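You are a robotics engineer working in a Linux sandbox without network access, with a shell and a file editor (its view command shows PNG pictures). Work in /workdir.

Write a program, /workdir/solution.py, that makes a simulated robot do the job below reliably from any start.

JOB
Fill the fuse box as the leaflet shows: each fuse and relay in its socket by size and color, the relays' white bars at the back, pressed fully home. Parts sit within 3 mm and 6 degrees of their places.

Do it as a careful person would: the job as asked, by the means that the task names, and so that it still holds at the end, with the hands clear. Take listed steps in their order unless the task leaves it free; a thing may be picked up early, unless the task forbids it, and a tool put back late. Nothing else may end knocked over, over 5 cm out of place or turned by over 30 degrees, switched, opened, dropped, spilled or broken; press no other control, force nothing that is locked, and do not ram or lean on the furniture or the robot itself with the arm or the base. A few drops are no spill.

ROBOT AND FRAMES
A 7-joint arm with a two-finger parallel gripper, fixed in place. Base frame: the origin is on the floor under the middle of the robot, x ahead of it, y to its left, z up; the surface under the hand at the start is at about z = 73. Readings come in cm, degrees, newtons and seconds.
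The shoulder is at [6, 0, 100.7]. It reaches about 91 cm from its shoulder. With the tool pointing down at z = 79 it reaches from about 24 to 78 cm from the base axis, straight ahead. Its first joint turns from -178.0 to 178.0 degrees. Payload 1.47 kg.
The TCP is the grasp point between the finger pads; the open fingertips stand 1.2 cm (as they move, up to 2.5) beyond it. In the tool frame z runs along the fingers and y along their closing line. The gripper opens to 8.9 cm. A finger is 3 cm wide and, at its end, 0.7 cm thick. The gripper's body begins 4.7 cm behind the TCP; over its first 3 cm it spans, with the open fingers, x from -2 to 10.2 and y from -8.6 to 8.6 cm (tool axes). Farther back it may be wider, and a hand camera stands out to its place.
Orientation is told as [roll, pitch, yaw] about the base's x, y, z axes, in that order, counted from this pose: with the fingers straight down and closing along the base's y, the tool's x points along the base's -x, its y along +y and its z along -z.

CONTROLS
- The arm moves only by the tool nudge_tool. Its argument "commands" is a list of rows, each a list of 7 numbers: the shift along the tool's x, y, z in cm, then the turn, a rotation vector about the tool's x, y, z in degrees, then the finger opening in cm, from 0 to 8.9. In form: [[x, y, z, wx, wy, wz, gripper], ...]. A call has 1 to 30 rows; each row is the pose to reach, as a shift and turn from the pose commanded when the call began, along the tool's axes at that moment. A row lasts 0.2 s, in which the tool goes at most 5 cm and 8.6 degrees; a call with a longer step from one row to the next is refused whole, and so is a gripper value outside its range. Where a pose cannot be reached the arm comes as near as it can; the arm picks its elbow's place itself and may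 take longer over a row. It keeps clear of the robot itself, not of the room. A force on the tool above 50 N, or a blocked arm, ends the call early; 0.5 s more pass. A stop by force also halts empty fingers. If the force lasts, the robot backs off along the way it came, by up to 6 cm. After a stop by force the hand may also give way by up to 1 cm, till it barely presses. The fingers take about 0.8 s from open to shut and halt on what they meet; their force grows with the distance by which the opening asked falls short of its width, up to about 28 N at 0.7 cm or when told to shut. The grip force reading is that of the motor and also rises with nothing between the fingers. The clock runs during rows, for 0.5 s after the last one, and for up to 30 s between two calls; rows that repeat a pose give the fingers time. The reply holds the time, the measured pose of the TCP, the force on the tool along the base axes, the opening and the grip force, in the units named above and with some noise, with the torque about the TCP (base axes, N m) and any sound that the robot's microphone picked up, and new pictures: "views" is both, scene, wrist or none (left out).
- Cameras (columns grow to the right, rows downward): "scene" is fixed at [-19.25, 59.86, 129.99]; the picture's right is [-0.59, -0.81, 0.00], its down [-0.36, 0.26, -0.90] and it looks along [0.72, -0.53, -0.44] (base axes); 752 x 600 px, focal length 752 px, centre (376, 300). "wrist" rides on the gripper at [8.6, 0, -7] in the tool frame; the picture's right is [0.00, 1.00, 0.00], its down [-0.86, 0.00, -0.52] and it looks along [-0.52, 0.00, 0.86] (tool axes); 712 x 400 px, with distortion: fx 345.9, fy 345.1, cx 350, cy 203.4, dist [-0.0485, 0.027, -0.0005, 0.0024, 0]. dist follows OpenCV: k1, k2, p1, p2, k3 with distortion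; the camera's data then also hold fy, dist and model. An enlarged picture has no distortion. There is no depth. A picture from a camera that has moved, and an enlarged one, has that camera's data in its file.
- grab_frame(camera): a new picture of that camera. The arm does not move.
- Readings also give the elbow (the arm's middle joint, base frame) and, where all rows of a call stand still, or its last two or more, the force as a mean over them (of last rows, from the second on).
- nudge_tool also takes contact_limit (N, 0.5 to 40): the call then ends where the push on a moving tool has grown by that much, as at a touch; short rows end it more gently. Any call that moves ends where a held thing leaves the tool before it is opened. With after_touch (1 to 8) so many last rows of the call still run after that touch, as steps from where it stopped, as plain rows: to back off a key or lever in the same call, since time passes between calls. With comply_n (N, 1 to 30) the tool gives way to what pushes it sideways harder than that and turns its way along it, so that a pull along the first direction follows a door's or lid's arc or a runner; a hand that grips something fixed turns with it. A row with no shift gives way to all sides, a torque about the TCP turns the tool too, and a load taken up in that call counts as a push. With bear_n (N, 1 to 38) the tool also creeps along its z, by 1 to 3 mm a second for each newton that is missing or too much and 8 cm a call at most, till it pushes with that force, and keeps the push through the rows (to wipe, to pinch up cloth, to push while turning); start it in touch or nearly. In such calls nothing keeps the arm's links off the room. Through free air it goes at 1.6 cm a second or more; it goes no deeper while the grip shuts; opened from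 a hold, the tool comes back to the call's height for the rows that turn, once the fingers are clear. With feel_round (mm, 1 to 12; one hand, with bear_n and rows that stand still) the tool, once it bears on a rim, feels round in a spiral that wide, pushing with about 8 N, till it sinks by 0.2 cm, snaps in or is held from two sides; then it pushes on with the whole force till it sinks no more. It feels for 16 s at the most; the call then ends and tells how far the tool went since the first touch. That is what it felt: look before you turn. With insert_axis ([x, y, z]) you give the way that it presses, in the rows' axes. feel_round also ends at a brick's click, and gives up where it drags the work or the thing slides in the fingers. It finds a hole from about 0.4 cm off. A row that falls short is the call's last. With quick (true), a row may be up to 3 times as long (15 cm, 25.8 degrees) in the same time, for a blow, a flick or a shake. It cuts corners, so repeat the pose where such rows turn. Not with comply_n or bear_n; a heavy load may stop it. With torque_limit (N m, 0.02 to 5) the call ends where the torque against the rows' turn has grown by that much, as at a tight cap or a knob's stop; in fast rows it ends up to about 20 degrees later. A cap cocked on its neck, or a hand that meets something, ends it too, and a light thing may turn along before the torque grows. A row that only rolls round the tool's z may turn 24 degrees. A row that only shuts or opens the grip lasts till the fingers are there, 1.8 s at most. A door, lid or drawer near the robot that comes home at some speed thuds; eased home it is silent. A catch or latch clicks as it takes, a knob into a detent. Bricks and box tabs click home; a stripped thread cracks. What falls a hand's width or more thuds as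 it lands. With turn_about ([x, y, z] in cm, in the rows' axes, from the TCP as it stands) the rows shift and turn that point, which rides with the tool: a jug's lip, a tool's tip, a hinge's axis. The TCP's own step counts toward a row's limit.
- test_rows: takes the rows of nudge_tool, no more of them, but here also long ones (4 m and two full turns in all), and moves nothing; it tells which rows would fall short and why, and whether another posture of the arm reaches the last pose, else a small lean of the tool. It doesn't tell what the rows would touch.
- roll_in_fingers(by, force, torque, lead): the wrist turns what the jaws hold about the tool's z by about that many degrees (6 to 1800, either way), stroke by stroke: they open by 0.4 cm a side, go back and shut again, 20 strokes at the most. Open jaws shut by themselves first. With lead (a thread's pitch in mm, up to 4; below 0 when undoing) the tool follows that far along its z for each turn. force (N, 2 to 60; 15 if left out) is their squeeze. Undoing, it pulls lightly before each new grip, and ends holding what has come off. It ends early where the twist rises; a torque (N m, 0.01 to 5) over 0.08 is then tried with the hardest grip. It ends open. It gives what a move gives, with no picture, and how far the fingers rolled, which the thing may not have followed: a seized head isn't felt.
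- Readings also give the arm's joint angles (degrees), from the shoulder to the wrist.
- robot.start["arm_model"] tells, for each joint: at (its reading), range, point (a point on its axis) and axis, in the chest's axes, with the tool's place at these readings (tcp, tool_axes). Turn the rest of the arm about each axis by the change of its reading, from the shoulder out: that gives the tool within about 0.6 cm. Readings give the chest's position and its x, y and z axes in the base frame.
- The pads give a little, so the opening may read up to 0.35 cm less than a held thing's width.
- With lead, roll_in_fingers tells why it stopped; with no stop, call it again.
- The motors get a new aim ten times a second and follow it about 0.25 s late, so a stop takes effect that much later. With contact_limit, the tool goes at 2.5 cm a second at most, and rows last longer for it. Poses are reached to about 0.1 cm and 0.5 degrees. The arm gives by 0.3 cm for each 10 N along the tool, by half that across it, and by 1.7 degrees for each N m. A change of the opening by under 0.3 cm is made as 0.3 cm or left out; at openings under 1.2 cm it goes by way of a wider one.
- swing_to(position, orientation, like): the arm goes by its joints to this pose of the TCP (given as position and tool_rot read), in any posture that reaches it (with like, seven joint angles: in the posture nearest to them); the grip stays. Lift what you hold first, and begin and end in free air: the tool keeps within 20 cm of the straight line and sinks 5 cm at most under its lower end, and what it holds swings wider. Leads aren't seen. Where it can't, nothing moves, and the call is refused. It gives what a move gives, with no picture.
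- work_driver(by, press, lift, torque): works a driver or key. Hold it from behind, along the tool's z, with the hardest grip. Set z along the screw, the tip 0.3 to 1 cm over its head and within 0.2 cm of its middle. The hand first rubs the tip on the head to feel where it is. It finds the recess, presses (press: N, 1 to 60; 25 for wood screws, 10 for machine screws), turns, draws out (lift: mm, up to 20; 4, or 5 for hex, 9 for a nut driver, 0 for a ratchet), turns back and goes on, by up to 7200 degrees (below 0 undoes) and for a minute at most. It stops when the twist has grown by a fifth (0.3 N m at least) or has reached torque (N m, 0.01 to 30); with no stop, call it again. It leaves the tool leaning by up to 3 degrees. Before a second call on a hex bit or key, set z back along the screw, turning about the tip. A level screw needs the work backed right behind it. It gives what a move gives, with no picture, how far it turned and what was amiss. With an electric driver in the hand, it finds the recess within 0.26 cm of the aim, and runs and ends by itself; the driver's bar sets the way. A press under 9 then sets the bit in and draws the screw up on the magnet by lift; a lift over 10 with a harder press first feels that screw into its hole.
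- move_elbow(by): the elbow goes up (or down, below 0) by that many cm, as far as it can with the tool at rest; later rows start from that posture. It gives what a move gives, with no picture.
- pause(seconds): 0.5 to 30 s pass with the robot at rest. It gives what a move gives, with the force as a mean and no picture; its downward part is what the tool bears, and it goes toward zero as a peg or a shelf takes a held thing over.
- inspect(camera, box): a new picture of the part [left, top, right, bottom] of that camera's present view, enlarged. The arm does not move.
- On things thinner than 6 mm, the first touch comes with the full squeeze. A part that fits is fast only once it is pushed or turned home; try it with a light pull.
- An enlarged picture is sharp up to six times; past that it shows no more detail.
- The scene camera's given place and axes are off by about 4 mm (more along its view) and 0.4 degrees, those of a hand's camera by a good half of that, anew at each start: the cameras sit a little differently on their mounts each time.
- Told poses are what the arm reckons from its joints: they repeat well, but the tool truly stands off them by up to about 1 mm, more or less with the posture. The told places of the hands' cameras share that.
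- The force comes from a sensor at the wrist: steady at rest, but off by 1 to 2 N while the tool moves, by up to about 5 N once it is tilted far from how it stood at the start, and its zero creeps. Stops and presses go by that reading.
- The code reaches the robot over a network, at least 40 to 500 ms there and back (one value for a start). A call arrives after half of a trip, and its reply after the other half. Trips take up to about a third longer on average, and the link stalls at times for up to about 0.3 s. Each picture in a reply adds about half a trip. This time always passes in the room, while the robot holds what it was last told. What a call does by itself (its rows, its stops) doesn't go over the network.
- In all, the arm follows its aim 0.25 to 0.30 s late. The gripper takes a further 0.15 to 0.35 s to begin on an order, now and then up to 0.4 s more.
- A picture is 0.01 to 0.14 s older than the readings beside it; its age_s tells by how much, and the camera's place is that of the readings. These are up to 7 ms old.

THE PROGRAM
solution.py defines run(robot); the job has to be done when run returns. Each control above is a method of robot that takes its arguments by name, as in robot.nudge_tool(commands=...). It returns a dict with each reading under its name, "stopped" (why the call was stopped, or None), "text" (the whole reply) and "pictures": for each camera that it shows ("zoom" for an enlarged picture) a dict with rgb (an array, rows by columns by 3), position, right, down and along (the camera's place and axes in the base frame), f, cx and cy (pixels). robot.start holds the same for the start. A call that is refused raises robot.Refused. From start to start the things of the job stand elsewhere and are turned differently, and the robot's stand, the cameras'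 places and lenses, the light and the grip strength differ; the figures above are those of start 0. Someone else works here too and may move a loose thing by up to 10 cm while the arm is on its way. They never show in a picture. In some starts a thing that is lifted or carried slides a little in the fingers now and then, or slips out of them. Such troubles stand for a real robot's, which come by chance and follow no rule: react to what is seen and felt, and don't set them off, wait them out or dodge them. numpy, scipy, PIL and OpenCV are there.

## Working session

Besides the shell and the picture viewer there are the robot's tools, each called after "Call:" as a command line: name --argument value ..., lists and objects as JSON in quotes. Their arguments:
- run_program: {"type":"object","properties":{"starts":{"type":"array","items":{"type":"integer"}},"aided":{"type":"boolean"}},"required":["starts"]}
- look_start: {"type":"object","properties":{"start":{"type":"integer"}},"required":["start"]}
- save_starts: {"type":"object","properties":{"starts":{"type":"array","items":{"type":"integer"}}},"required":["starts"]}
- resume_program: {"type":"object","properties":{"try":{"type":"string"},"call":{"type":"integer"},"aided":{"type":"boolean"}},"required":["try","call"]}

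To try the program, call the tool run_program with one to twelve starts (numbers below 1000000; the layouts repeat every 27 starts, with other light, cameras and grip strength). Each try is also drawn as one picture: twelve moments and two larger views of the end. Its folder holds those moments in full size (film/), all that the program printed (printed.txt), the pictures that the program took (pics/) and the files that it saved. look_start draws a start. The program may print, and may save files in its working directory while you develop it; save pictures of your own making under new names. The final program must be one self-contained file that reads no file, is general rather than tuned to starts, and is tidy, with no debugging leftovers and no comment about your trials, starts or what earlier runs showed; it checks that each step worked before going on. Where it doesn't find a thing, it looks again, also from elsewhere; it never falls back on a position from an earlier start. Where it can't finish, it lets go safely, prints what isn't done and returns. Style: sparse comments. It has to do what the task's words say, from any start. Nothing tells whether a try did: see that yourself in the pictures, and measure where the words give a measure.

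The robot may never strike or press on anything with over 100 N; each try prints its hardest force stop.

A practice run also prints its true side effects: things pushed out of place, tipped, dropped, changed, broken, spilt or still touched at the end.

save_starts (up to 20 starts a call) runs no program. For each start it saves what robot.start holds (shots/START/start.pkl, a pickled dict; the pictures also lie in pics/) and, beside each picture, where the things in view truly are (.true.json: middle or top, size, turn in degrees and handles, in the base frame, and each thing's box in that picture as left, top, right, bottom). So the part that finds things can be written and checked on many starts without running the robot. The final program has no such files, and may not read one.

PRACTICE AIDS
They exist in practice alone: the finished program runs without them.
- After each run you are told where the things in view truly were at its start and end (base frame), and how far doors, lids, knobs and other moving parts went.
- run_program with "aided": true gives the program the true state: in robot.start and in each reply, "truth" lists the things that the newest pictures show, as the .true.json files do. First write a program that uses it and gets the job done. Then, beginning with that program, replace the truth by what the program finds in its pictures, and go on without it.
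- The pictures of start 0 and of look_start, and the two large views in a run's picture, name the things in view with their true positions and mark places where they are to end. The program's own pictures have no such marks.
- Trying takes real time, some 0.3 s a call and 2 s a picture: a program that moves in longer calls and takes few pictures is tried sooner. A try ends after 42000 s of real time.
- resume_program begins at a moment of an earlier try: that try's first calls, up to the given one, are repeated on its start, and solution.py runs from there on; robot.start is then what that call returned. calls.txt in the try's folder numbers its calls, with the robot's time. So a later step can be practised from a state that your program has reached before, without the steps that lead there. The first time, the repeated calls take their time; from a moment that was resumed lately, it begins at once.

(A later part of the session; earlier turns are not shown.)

Call:
run_program --starts '[297,244,245,247,248,250,252,255]'

```text
start 297: the program ran to its end; ended at 2543 s after 1493 calls; force stops 1, the hardest at 67 N; side effects: none; picture: runs/048_start297/film.png
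truly, at the start (base frame, cm): black large relay middle [48.9, -42.5, 74.4], turned 113.0 degrees; grey large relay middle [58.5, -34.3, 75.5], turned 90.0 degrees; grey large relay middle [58.5, 28.5, 75.5], turned 180.0 degrees; black large relay middle [64.1, 22.7, 75.5], turned 180.0 degrees; blue small relay middle [71.8, -21.5, 73.8], turned -83.0 degrees; black small relay middle [41.8, 31.8, 73.8], turned -17.0 degrees; blue small relay middle [79.3, -37.1, 73.8], turned 56.0 degrees; black small relay middle [64.1, 28.5, 75.5], turned 90.0 degrees; pink cartridge fuse middle [78.6, -25.1, 73.6], turned 94.0 degrees; green cartridge fuse middle [68.4, 40.5, 73.6], turned 155.0 degrees; red cartridge fuse middle [55.1, 45.6, 73.6], turned 69.0 degrees; pink cartridge fuse middle [63.6, 42.2, 73.6], turned 50.0 degrees; yellow cartridge fuse middle [39.0, 4.9, 73.6], turned 91.0 degrees; green cartridge fuse middle [62.6, 15.7, 73.6], turned -74.0 degrees; orange maxi fuse middle [48.3, -30.7, 73.4], turned 165.0 degrees; yellow maxi fuse middle [58.5, -22.7, 75.3], turned -90.0 degrees
truly, at the end (base frame, cm): black large relay middle [65.7, -7.8, 78.0], turned -180.0 degrees; grey large relay middle [65.7, -2.6, 78.0], turned -180.0 degrees; grey large relay middle [65.7, 2.6, 78.0], turned -180.0 degrees; black large relay middle [65.7, 7.8, 78.0], turned 180.0 degrees; blue small relay middle [61.5, -2.6, 78.0], turned 180.0 degrees; black small relay middle [61.5, -7.8, 78.0], turned 180.0 degrees; blue small relay middle [61.5, 7.8, 78.0], turned -180.0 degrees; black small relay middle [61.5, 2.6, 78.0], turned -180.0 degrees; pink cartridge fuse middle [57.7, -1.7, 77.7], turned -180.0 degrees; green cartridge fuse middle [57.7, 5.1, 77.8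], turned -180.0 degrees; red cartridge fuse middle [57.7, 1.7, 77.8], turned -179.0 degrees; pink cartridge fuse middle [57.7, 8.5, 77.8], turned 0.0 degrees; yellow cartridge fuse middle [57.7, -5.1, 77.8], turned -180.0 degrees; green cartridge fuse middle [57.7, -8.5, 77.8], turned -179.0 degrees; orange maxi fuse middle [53.5, -5.1, 77.7], turned 180.0 degrees; yellow maxi fuse middle [53.5, 5.1, 77.7], turned 180.0 degrees
cartridge fuse 5 (yellow): the part has slid in the fingers
Every socket is filled.

start 244: the program ran to its end; ended at 2562 s after 1380 calls; force stops 0; side effects: none; picture: runs/048_start244/film.png
truly, at the start (base frame, cm): black large relay middle [44.9, -37.3, 74.4], turned -169.0 degrees; grey large relay middle [67.5, -43.0, 74.4], turned 140.0 degrees; grey large relay middle [63.5, 28.5, 75.5], turned 180.0 degrees; black large relay middle [73.8, 15.8, 74.4], turned -174.0 degrees; blue small relay middle [69.1, -22.7, 75.5], turned 180.0 degrees; black small relay middle [57.9, 31.4, 75.5], turned 90.0 degrees; blue small relay middle [69.1, -34.3, 75.5], turned -90.0 degrees; black small relay middle [86.1, 25.0, 73.8], turned 61.0 degrees; pink cartridge fuse middle [75.1, -27.7, 73.6], turned -33.0 degrees; green cartridge fuse middle [82.5, 31.7, 73.6], turned -146.0 degrees; red cartridge fuse middle [57.9, 37.2, 75.3], turned -90.0 degrees; pink cartridge fuse middle [63.5, 34.3, 75.3], turned 90.0 degrees; yellow cartridge fuse middle [43.7, 17.8, 73.6], turned 84.0 degrees; green cartridge fuse middle [51.8, 4.5, 73.6], turned -40.0 degrees; orange maxi fuse middle [46.8, -30.8, 73.4], turned -77.0 degrees; yellow maxi fuse middle [63.5, -22.7, 75.3], turned -90.0 degrees
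truly, at the end (base frame, cm): black large relay middle [70.7, 7.8, 78.0], turned 179.0 degrees; grey large relay middle [70.7, -2.6, 78.0], turned 179.0 degrees; grey large relay middle [70.7, 2.6, 78.0], turned 180.0 degrees; black large relay middle [70.7, -7.8, 78.0], turned 180.0 degrees; blue small relay middle [66.5, 7.8, 77.9], turned 179.0 degrees; black small relay middle [66.5, 2.6, 78.0], turned 180.0 degrees; blue small relay middle [66.5, -2.6, 78.0], turned -180.0 degrees; black small relay middle [66.5, -7.8, 78.0], turned 180.0 degrees; pink cartridge fuse middle [62.7, -1.7, 77.8], turned -180.0 degrees; green cartridge fuse middle [62.7, -8.5, 77.8], turned 180.0 degrees; red cartridge fuse middle [62.7, 1.7, 77.8], turned -179.0 degrees; pink cartridge fuse middle [62.7, 8.5, 77.8], turned -180.0 degrees; yellow cartridge fuse middle [62.7, -5.1, 77.8], turned 180.0 degrees; green cartridge fuse middle [62.7, 5.1, 77.8], turned -180.0 degrees; orange maxi fuse middle [58.5, -5.1, 77.7], turned 180.0 degrees; yellow maxi fuse middle [58.5, 5.1, 77.7], turned 180.0 degrees
large relay 3 (grey): the way is not clear
Every socket is filled.

start 245: the program ran to its end; ended at 2766 s after 1435 calls; force stops 1, the hardest at 50 N; side effects: none; picture: runs/048_start245/film.png
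truly, at the start (base frame, cm): black large relay middle [45.2, -40.8, 75.5], turned -179.0 degrees; grey large relay middle [50.8, -37.8, 75.5], turned 91.0 degrees; grey large relay middle [58.5, 28.5, 75.5], turned 180.0 degrees; black large relay middle [64.1, 22.7, 75.5], turned 180.0 degrees; blue small relay middle [79.1, -18.1, 73.8], turned 4.0 degrees; black small relay middle [41.3, 20.4, 73.8], turned 27.0 degrees; blue small relay middle [75.4, -25.2, 73.8], turned -149.0 degrees; black small relay middle [75.1, 33.3, 73.8], turned 162.0 degrees; pink cartridge fuse middle [63.6, -33.1, 73.6], turned 133.0 degrees; green cartridge fuse middle [55.3, 44.7, 73.6], turned -163.0 degrees; red cartridge fuse middle [44.1, 37.9, 73.6], turned 151.0 degrees; pink cartridge fuse middle [58.5, 34.3, 75.3], turned 90.0 degrees; yellow cartridge fuse middle [52.7, 14.1, 74.1], turned 12.0 degrees; green cartridge fuse middle [58.5, 22.7, 75.3], turned -90.0 degrees; orange maxi fuse middle [45.1, -35.0, 75.3], turned -89.0 degrees; yellow maxi fuse middle [59.9, -15.6, 73.7], turned -112.0 degrees
truly, at the end (base frame, cm): black large relay middle [65.7, -7.8, 78.0], turned 180.0 degrees; grey large relay middle [65.7, 2.6, 78.0], turned -179.0 degrees; grey large relay middle [65.7, -2.6, 78.0], turned -180.0 degrees; black large relay middle [65.7, 7.8, 78.0], turned -179.0 degrees; blue small relay middle [61.5, 7.8, 78.0], turned 179.0 degrees; black small relay middle [61.5, -7.8, 78.0], turned 180.0 degrees; blue small relay middle [61.5, -2.6, 78.0], turned 180.0 degrees; black small relay middle [61.5, 2.6, 78.0], turned -180.0 degrees; pink cartridge fuse middle [57.7, -1.7, 77.8], turned 180.0 degrees; green cartridge fuse middle [57.7, -8.5,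 77.8], turned 179.0 degrees; red cartridge fuse middle [57.7, 1.7, 77.8], turned -180.0 degrees; pink cartridge fuse middle [57.7, 8.5, 77.8], turned -180.0 degrees; yellow cartridge fuse middle [57.7, -5.1, 77.8], turned -180.0 degrees; green cartridge fuse middle [57.7, 5.1, 77.8], turned 0.0 degrees; orange maxi fuse middle [53.5, 8.5, 77.7], turned 0.0 degrees; yellow maxi fuse middle [53.5, -8.5, 77.7], turned 180.0 degrees
maxi fuse 1 (orange): the part slipped out of the fingers
Every socket is filled.

start 247: the program ran to its end; ended at 2515 s after 1368 calls; force stops 1, the hardest at 50 N; side effects: none; picture: runs/048_start247/film.png
truly, at the start (base frame, cm): black large relay middle [41.5, -46.8, 74.4], turned 137.0 degrees; grey large relay middle [58.5, -34.3, 75.5], turned 90.0 degrees; grey large relay middle [58.5, 28.5, 75.5], turned 180.0 degrees; black large relay middle [68.0, 24.1, 74.4], turned -163.0 degrees; blue small relay middle [71.6, -25.1, 73.8], turned -171.0 degrees; black small relay middle [38.3, 16.5, 73.8], turned -142.0 degrees; blue small relay middle [72.6, -35.7, 73.8], turned 46.0 degrees; black small relay middle [73.8, 25.9, 73.8], turned 115.0 degrees; pink cartridge fuse middle [64.1, -28.5, 75.3], turned 180.0 degrees; green cartridge fuse middle [64.1, 34.3, 75.3], turned 90.0 degrees; red cartridge fuse middle [52.9, 37.2, 75.3], turned -90.0 degrees; pink cartridge fuse middle [58.5, 34.3, 75.3], turned 90.0 degrees; yellow cartridge fuse middle [39.8, 10.3, 73.6], turned -97.0 degrees; green cartridge fuse middle [57.6, 14.1, 74.1], turned 175.0 degrees; orange maxi fuse middle [43.5, -27.0, 73.4], turned 169.0 degrees; yellow maxi fuse middle [58.5, -22.7, 75.3], turned -90.0 degrees
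truly, at the end (base frame, cm): black large relay middle [65.7, 7.8, 78.0], turned -180.0 degrees; grey large relay middle [65.7, -2.6, 78.0], turned 180.0 degrees; grey large relay middle [65.7, 2.6, 78.0], turned 180.0 degrees; black large relay middle [65.7, -7.8, 78.0], turned 180.0 degrees; blue small relay middle [61.5, -2.6, 78.0], turned -179.0 degrees; black small relay middle [61.5, 2.6, 78.0], turned -180.0 degrees; blue small relay middle [61.5, 7.8, 78.0], turned 180.0 degrees; black small relay middle [61.5, -7.8, 78.0], turned 180.0 degrees; pink cartridge fuse middle [57.7, -1.7, 77.8], turned -179.0 degrees; green cartridge fuse middle [57.7, 5.1, 77.8], turned -180.0 degrees; red cartridge fuse middle [57.7, 1.7, 77.8], turned 180.0 degrees; pink cartridge fuse middle [57.7, 8.5, 77.8], turned 180.0 degrees; yellow cartridge fuse middle [57.7, -5.1, 77.8], turned 180.0 degrees; green cartridge fuse middle [57.7, -8.5, 77.8], turned 180.0 degrees; orange maxi fuse middle [53.5, -5.1, 77.7], turned 180.0 degrees; yellow maxi fuse middle [53.5, 5.1, 77.7], turned 180.0 degrees
Every socket is filled.

start 248: the program ran to its end; ended at 2392 s after 1381 calls; force stops 0; side effects: none; picture: runs/048_start248/film.png
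truly, at the start (base frame, cm): black large relay middle [58.9, -49.2, 74.4], turned -134.0 degrees; grey large relay middle [63.5, -39.3, 75.5], turned 90.0 degrees; grey large relay middle [63.5, 23.5, 75.5], turned 180.0 degrees; black large relay middle [75.0, 17.9, 74.4], turned -87.0 degrees; blue small relay middle [73.5, -30.6, 73.8], turned 151.0 degrees; black small relay middle [57.9, 26.4, 75.5], turned 90.0 degrees; blue small relay middle [77.1, -37.3, 73.8], turned 151.0 degrees; black small relay middle [83.7, 18.0, 73.8], turned -86.0 degrees; pink cartridge fuse middle [69.1, -33.5, 75.3], turned 180.0 degrees; green cartridge fuse middle [83.7, 38.6, 73.6], turned -102.0 degrees; red cartridge fuse middle [44.3, 17.2, 73.6], turned 68.0 degrees; pink cartridge fuse middle [67.5, 42.9, 73.6], turned -33.0 degrees; yellow cartridge fuse middle [49.3, 7.7, 73.6], turned -123.0 degrees; green cartridge fuse middle [63.5, 17.7, 75.3], turned -90.0 degrees; orange maxi fuse middle [38.2, -27.3, 73.4], turned -63.0 degrees; yellow maxi fuse middle [59.9, -19.3, 73.8], turned -82.0 degrees
truly, at the end (base frame, cm): black large relay middle [70.7, 2.8, 78.0], turned 180.0 degrees; grey large relay middle [70.7, -2.4, 78.0], turned -180.0 degrees; grey large relay middle [70.7, -7.6, 78.0], turned -180.0 degrees; black large relay middle [70.7, -12.8, 78.0], turned -180.0 degrees; blue small relay middle [66.5, -7.6, 78.0], turned -180.0 degrees; black small relay middle [66.5, -2.4, 78.0], turned -180.0 degrees; blue small relay middle [66.5, 2.8, 78.0], turned -179.0 degrees; black small relay middle [66.5, -12.8, 78.0], turned 180.0 degrees; pink cartridge fuse middle [62.7, 3.5, 77.8], turned -179.0 degrees; green cartridge fuse middle [62.7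, -13.5, 77.8], turned 180.0 degrees; red cartridge fuse middle [62.7, -3.3, 77.8], turned 180.0 degrees; pink cartridge fuse middle [62.7, -6.7, 77.8], turned 179.0 degrees; yellow cartridge fuse middle [62.7, -10.1, 77.8], turned -179.0 degrees; green cartridge fuse middle [62.7, 0.1, 77.8], turned 0.0 degrees; orange maxi fuse middle [58.5, -10.1, 77.7], turned 180.0 degrees; yellow maxi fuse middle [58.5, -13.5, 77.7], turned 180.0 degrees
Every socket is filled.

start 250: the program ran to its end; ended at 2305 s after 1271 calls; force stops 1, the hardest at 50 N; side effects: none; picture: runs/048_start250/film.png
truly, at the start (base frame, cm): black large relay middle [52.0, -32.2, 74.4], turned -118.0 degrees; grey large relay middle [72.3, -42.4, 74.4], turned 26.0 degrees; grey large relay middle [63.5, 28.5, 75.5], turned 180.0 degrees; black large relay middle [78.7, 17.7, 74.4], turned 40.0 degrees; blue small relay middle [79.4, -16.5, 73.8], turned -179.0 degrees; black small relay middle [45.3, 39.8, 73.8], turned 85.0 degrees; blue small relay middle [80.9, -32.9, 73.8], turned 137.0 degrees; black small relay middle [69.1, 28.5, 75.5], turned 90.0 degrees; pink cartridge fuse middle [84.9, -27.7, 73.6], turned -83.0 degrees; green cartridge fuse middle [77.7, 33.6, 73.6], turned 72.0 degrees; red cartridge fuse middle [72.0, 45.3, 73.6], turned -58.0 degrees; pink cartridge fuse middle [63.5, 34.3, 75.3], turned 90.0 degrees; yellow cartridge fuse middle [48.9, 7.4, 73.6], turned -21.0 degrees; green cartridge fuse middle [63.5, 22.7, 75.3], turned -90.0 degrees; orange maxi fuse middle [56.7, -29.8, 75.3], turned -86.0 degrees; yellow maxi fuse middle [61.6, -20.7, 75.3], turned -86.0 degrees
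truly, at the end (base frame, cm): black large relay middle [70.7, -7.8, 78.0], turned -180.0 degrees; grey large relay middle [70.7, -2.6, 78.0], turned 180.0 degrees; grey large relay middle [70.7, 2.6, 78.0], turned -180.0 degrees; black large relay middle [70.7, 7.8, 78.0], turned -180.0 degrees; blue small relay middle [66.5, -2.6, 78.0], turned -180.0 degrees; black small relay middle [66.5, -7.8, 78.0], turned -179.0 degrees; blue small relay middle [66.5, 7.8, 78.0], turned 180.0 degrees; black small relay middle [66.5, 2.6, 78.0], turned -179.0 degrees; pink cartridge fuse middle [62.7, -1.7, 77.8], turned -179.0 degrees; green cartridge fuse middle [62.7, -8.5, 77.8], turned -180.0 degrees; red cartridge fuse middle [62.7, 1.7, 77.8], turned 180.0 degrees; pink cartridge fuse middle [62.7, 8.5, 77.8], turned 179.0 degrees; yellow cartridge fuse middle [62.7, -5.1, 77.8], turned -180.0 degrees; green cartridge fuse middle [62.7, 5.1, 77.8], turned 0.0 degrees; orange maxi fuse middle [58.5, -5.1, 77.7], turned 180.0 degrees; yellow maxi fuse middle [58.5, 5.1, 77.7], turned 180.0 degrees
Every socket is filled.

start 252: the program ran to its end; ended at 2480 s after 1319 calls; force stops 3, the hardest at 50 N; side effects: none; picture: runs/048_start252/film.png
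truly, at the start (base frame, cm): black large relay middle [49.8, -49.8, 74.4], turned 75.0 degrees; grey large relay middle [58.5, -39.3, 75.5], turned 90.0 degrees; grey large relay middle [58.5, 23.5, 75.5], turned 180.0 degrees; black large relay middle [64.1, 17.7, 75.5], turned 180.0 degrees; blue small relay middle [64.1, -27.7, 75.5], turned 180.0 degrees; black small relay middle [43.7, 29.5, 73.8], turned 79.0 degrees; blue small relay middle [58.6, -48.8, 73.8], turned -161.0 degrees; black small relay middle [75.3, 27.4, 73.8], turned -86.0 degrees; pink cartridge fuse middle [72.6, -30.3, 73.6], turned -37.0 degrees; green cartridge fuse middle [58.6, 42.7, 73.6], turned 79.0 degrees; red cartridge fuse middle [39.9, 34.7, 73.6], turned 50.0 degrees; pink cartridge fuse middle [58.5, 29.3, 75.3], turned 90.0 degrees; yellow cartridge fuse middle [45.9, -1.3, 73.6], turned -92.0 degrees; green cartridge fuse middle [58.5, 17.7, 75.3], turned -90.0 degrees; orange maxi fuse middle [47.4, -37.1, 73.4], turned 49.0 degrees; yellow maxi fuse middle [58.5, -27.7, 75.3], turned -90.0 degrees
truly, at the end (base frame, cm): black large relay middle [65.7, -12.8, 78.0], turned -179.0 degrees; grey large relay middle [65.7, -7.6, 78.0], turned 180.0 degrees; grey large relay middle [65.7, -2.4, 78.0], turned 179.0 degrees; black large relay middle [65.7, 2.8, 78.0], turned -180.0 degrees; blue small relay middle [61.5, 2.8, 78.0], turned -180.0 degrees; black small relay middle [61.5, -12.8, 78.0], turned -179.0 degrees; blue small relay middle [61.5, -7.6, 77.9], turned 180.0 degrees; black small relay middle [61.5, -2.4, 78.0], turned -180.0 degrees; pink cartridge fuse middle [57.7, -6.7, 77.8], turned -178.0 degrees; green cartridge fuse middle [57.7, -13.5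, 77.8], turned 179.0 degrees; red cartridge fuse middle [57.7, -3.3, 77.8], turned 180.0 degrees; pink cartridge fuse middle [57.7, 3.5, 77.8], turned 179.0 degrees; yellow cartridge fuse middle [57.7, -10.1, 77.8], turned -179.0 degrees; green cartridge fuse middle [57.7, 0.1, 77.8], turned 0.0 degrees; orange maxi fuse middle [53.5, -10.1, 77.7], turned 180.0 degrees; yellow maxi fuse middle [53.5, 0.1, 77.7], turned 180.0 degrees
cartridge fuse 6 (green): the part slipped out of the fingers
Every socket is filled.

start 255: the program ran to its end; ended at 2379 s after 1427 calls; force stops 0; side effects: none; picture: runs/048_start255/film.png
truly, at the start (base frame, cm): black large relay middle [47.0, -38.4, 74.4], turned 103.0 degrees; grey large relay middle [53.5, -42.6, 74.4], turned 98.0 degrees; grey large relay middle [58.5, 33.5, 75.5], turned 180.0 degrees; black large relay middle [64.1, 27.7, 75.5], turned 180.0 degrees; blue small relay middle [72.0, -18.5, 73.8], turned -124.0 degrees; black small relay middle [52.9, 36.4, 75.5], turned 90.0 degrees; blue small relay middle [76.0, -33.7, 73.8], turned 82.0 degrees; black small relay middle [79.5, 33.2, 73.8], turned -169.0 degrees; pink cartridge fuse middle [73.9, -26.3, 73.6], turned -173.0 degrees; green cartridge fuse middle [68.3, 47.6, 73.6], turned 40.0 degrees; red cartridge fuse middle [40.1, 33.1, 73.6], turned 137.0 degrees; pink cartridge fuse middle [54.9, 51.7, 73.6], turned 22.0 degrees; yellow cartridge fuse middle [53.7, 21.7, 73.6], turned 87.0 degrees; green cartridge fuse middle [58.5, 27.7, 75.3], turned -90.0 degrees; orange maxi fuse middle [41.6, -17.5, 73.4], turned 3.0 degrees; yellow maxi fuse middle [58.5, -17.7, 75.3], turned -90.0 degrees
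truly, at the end (base frame, cm): black large relay middle [65.7, -2.8, 78.0], turned 180.0 degrees; grey large relay middle [65.7, 2.4, 78.0], turned 180.0 degrees; grey large relay middle [65.7, 7.6, 78.0], turned 180.0 degrees; black large relay middle [65.7, 12.8, 78.0], turned -180.0 degrees; blue small relay middle [61.5, 12.8, 78.0], turned -179.0 degrees; black small relay middle [61.5, 7.6, 78.0], turned -180.0 degrees; blue small relay middle [61.5, 2.4, 78.0], turned -180.0 degrees; black small relay middle [61.5, -2.8, 78.0], turned 180.0 degrees; pink cartridge fuse middle [57.7, 13.5, 77.8], turned 0.0 degrees; green cartridge fuse middle [57.7, -3.5, 77.8], turned 179.0 degrees; red cartridge fuse middle [57.7, 6.7, 77.8], turned 180.0 degrees; pink cartridge fuse middle [57.7, 3.3, 77.8], turned 180.0 degrees; yellow cartridge fuse middle [57.7, -0.1, 77.8], turned -180.0 degrees; green cartridge fuse middle [57.7, 10.1, 77.8], turned 0.0 degrees; orange maxi fuse middle [53.5, 13.5, 77.7], turned 0.0 degrees; yellow maxi fuse middle [53.5, 10.1, 77.7], turned 180.0 degrees
cartridge fuse 3 (red): the part is no longer where it was
Every socket is filled.
```

```bash
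cd /workdir; cd dev; python meas.py 048; python ends.py 048; awk 'NF>4' ../runs/048_start297/calls.txt | cut -d' ' -f4- | cut -c1-90 | sort | uniq -c | sort -rn | head; sed -n '/def rows/,/def picture/p' ../src/c_arm.py
```

```text
start244 all: xy max 0.06, z -0.12..0.00, turn max 2.5, share min 0.64 | maxi z [-0.06 -0.09 -0.05 -0.08 -0.05 -0.01]
start245 all: xy max 0.08, z -0.12..0.05, turn max 2.7, share min 0.64 | maxi z [ 0.03 -0.03 -0.05 -0.06 -0.07 -0.03]
start247 all: xy max 0.07, z -0.10..0.04, turn max 2.9, share min 0.65 | maxi z [-0.   -0.07 -0.03 -0.06 -0.08 -0.01]
start248 all: xy max 0.07, z -0.10..0.04, turn max 2.1, share min 0.65 | maxi z [-0.09 -0.05 -0.05 -0.06 -0.03 -0.03]
start250 all: xy max 0.07, z -0.17..-0.01, turn max 2.5, share min 0.62 | maxi z [-0.01 -0.04 -0.07 -0.08 -0.08 -0.08]
start252 all: xy max 0.06, z -0.13..-0.02, turn max 2.7, share min 0.64 | maxi z [-0.02 -0.1  -0.04 -0.05 -0.04 -0.07]
start255 all: xy max 0.12, z -0.07..0.14, turn max 3.5, share min 0.56 | maxi z [0.01 0.03 0.04 0.02 0.02 0.09]
start297 all: xy max 0.09, z -0.13..0.02, turn max 2.5, share min 0.61 | maxi z [ 0.02 -0.02 -0.01 -0.04 -0.03 -0.01]
    def rows(self, rows, **options):
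        commands = [[float(v) for v in (*row, self.opening)] for row in rows]
        self.read(self.robot.nudge_tool(commands=commands, **options))

    def line(self, goal, step=3.0, settle=0, **options):
        change = inv(self.T) @ goal
        row = np.r_[change[:3, 3], Rotation.from_matrix(change[:3, :3]).as_rotvec(degrees=True)]
        count = int(np.clip(np.ceil(max(norm(row[:3]) / step, norm(row[3:]) / 7)), 1, 30 - settle))
        self.rows([row * min(1, (i + 1) / count) for i in range(count + settle)], **options)

    def shift(self, by, **options):
        self.line(shifted(self.T, by), **options)

    def tilt(self, degrees, pivot, **options):
        """Turns the tool about its x axis, through a point of its frame."""
        steps = [(0, 0, 0, angle, 0, 0) for angle in np.linspace(0, degrees, 13)[1:]]
        self.rows(steps, turn_about=[float(v) for v in pivot], **options)

    def swing(self, goal, q):
        angles = Rotation.from_matrix(goal[:3, :3] @ np.diag([-1, 1, -1])).as_euler("xyz", degrees=True)
        try:
            self.read(self.robot.swing_to(position=goal[:3, 3].tolist(), orientation=angles.tolist(),
                                          like=np.degrees(q).tolist()))
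        except self.robot.Refused:
            return False
        return True

    def grip(self, opening):
        if opening != self.opening:
            self.opening = opening
            self.rows(np.zeros((3, 6)))

    def rest(self):
        self.read(self.robot.pause(seconds=0.5))

    def camera_at(self, T):
        """The wrist camera as it would stand with the tool at T."""
        C = T @ self.mount
        told = dict(self.frame, right=C[:3, 0], down=C[:3, 1], along=C[:3, 2], position=C[:3, 3])
        return View(told, self.lens, placed(T, finger_solids(self.gap)))

    def picture(self):
```

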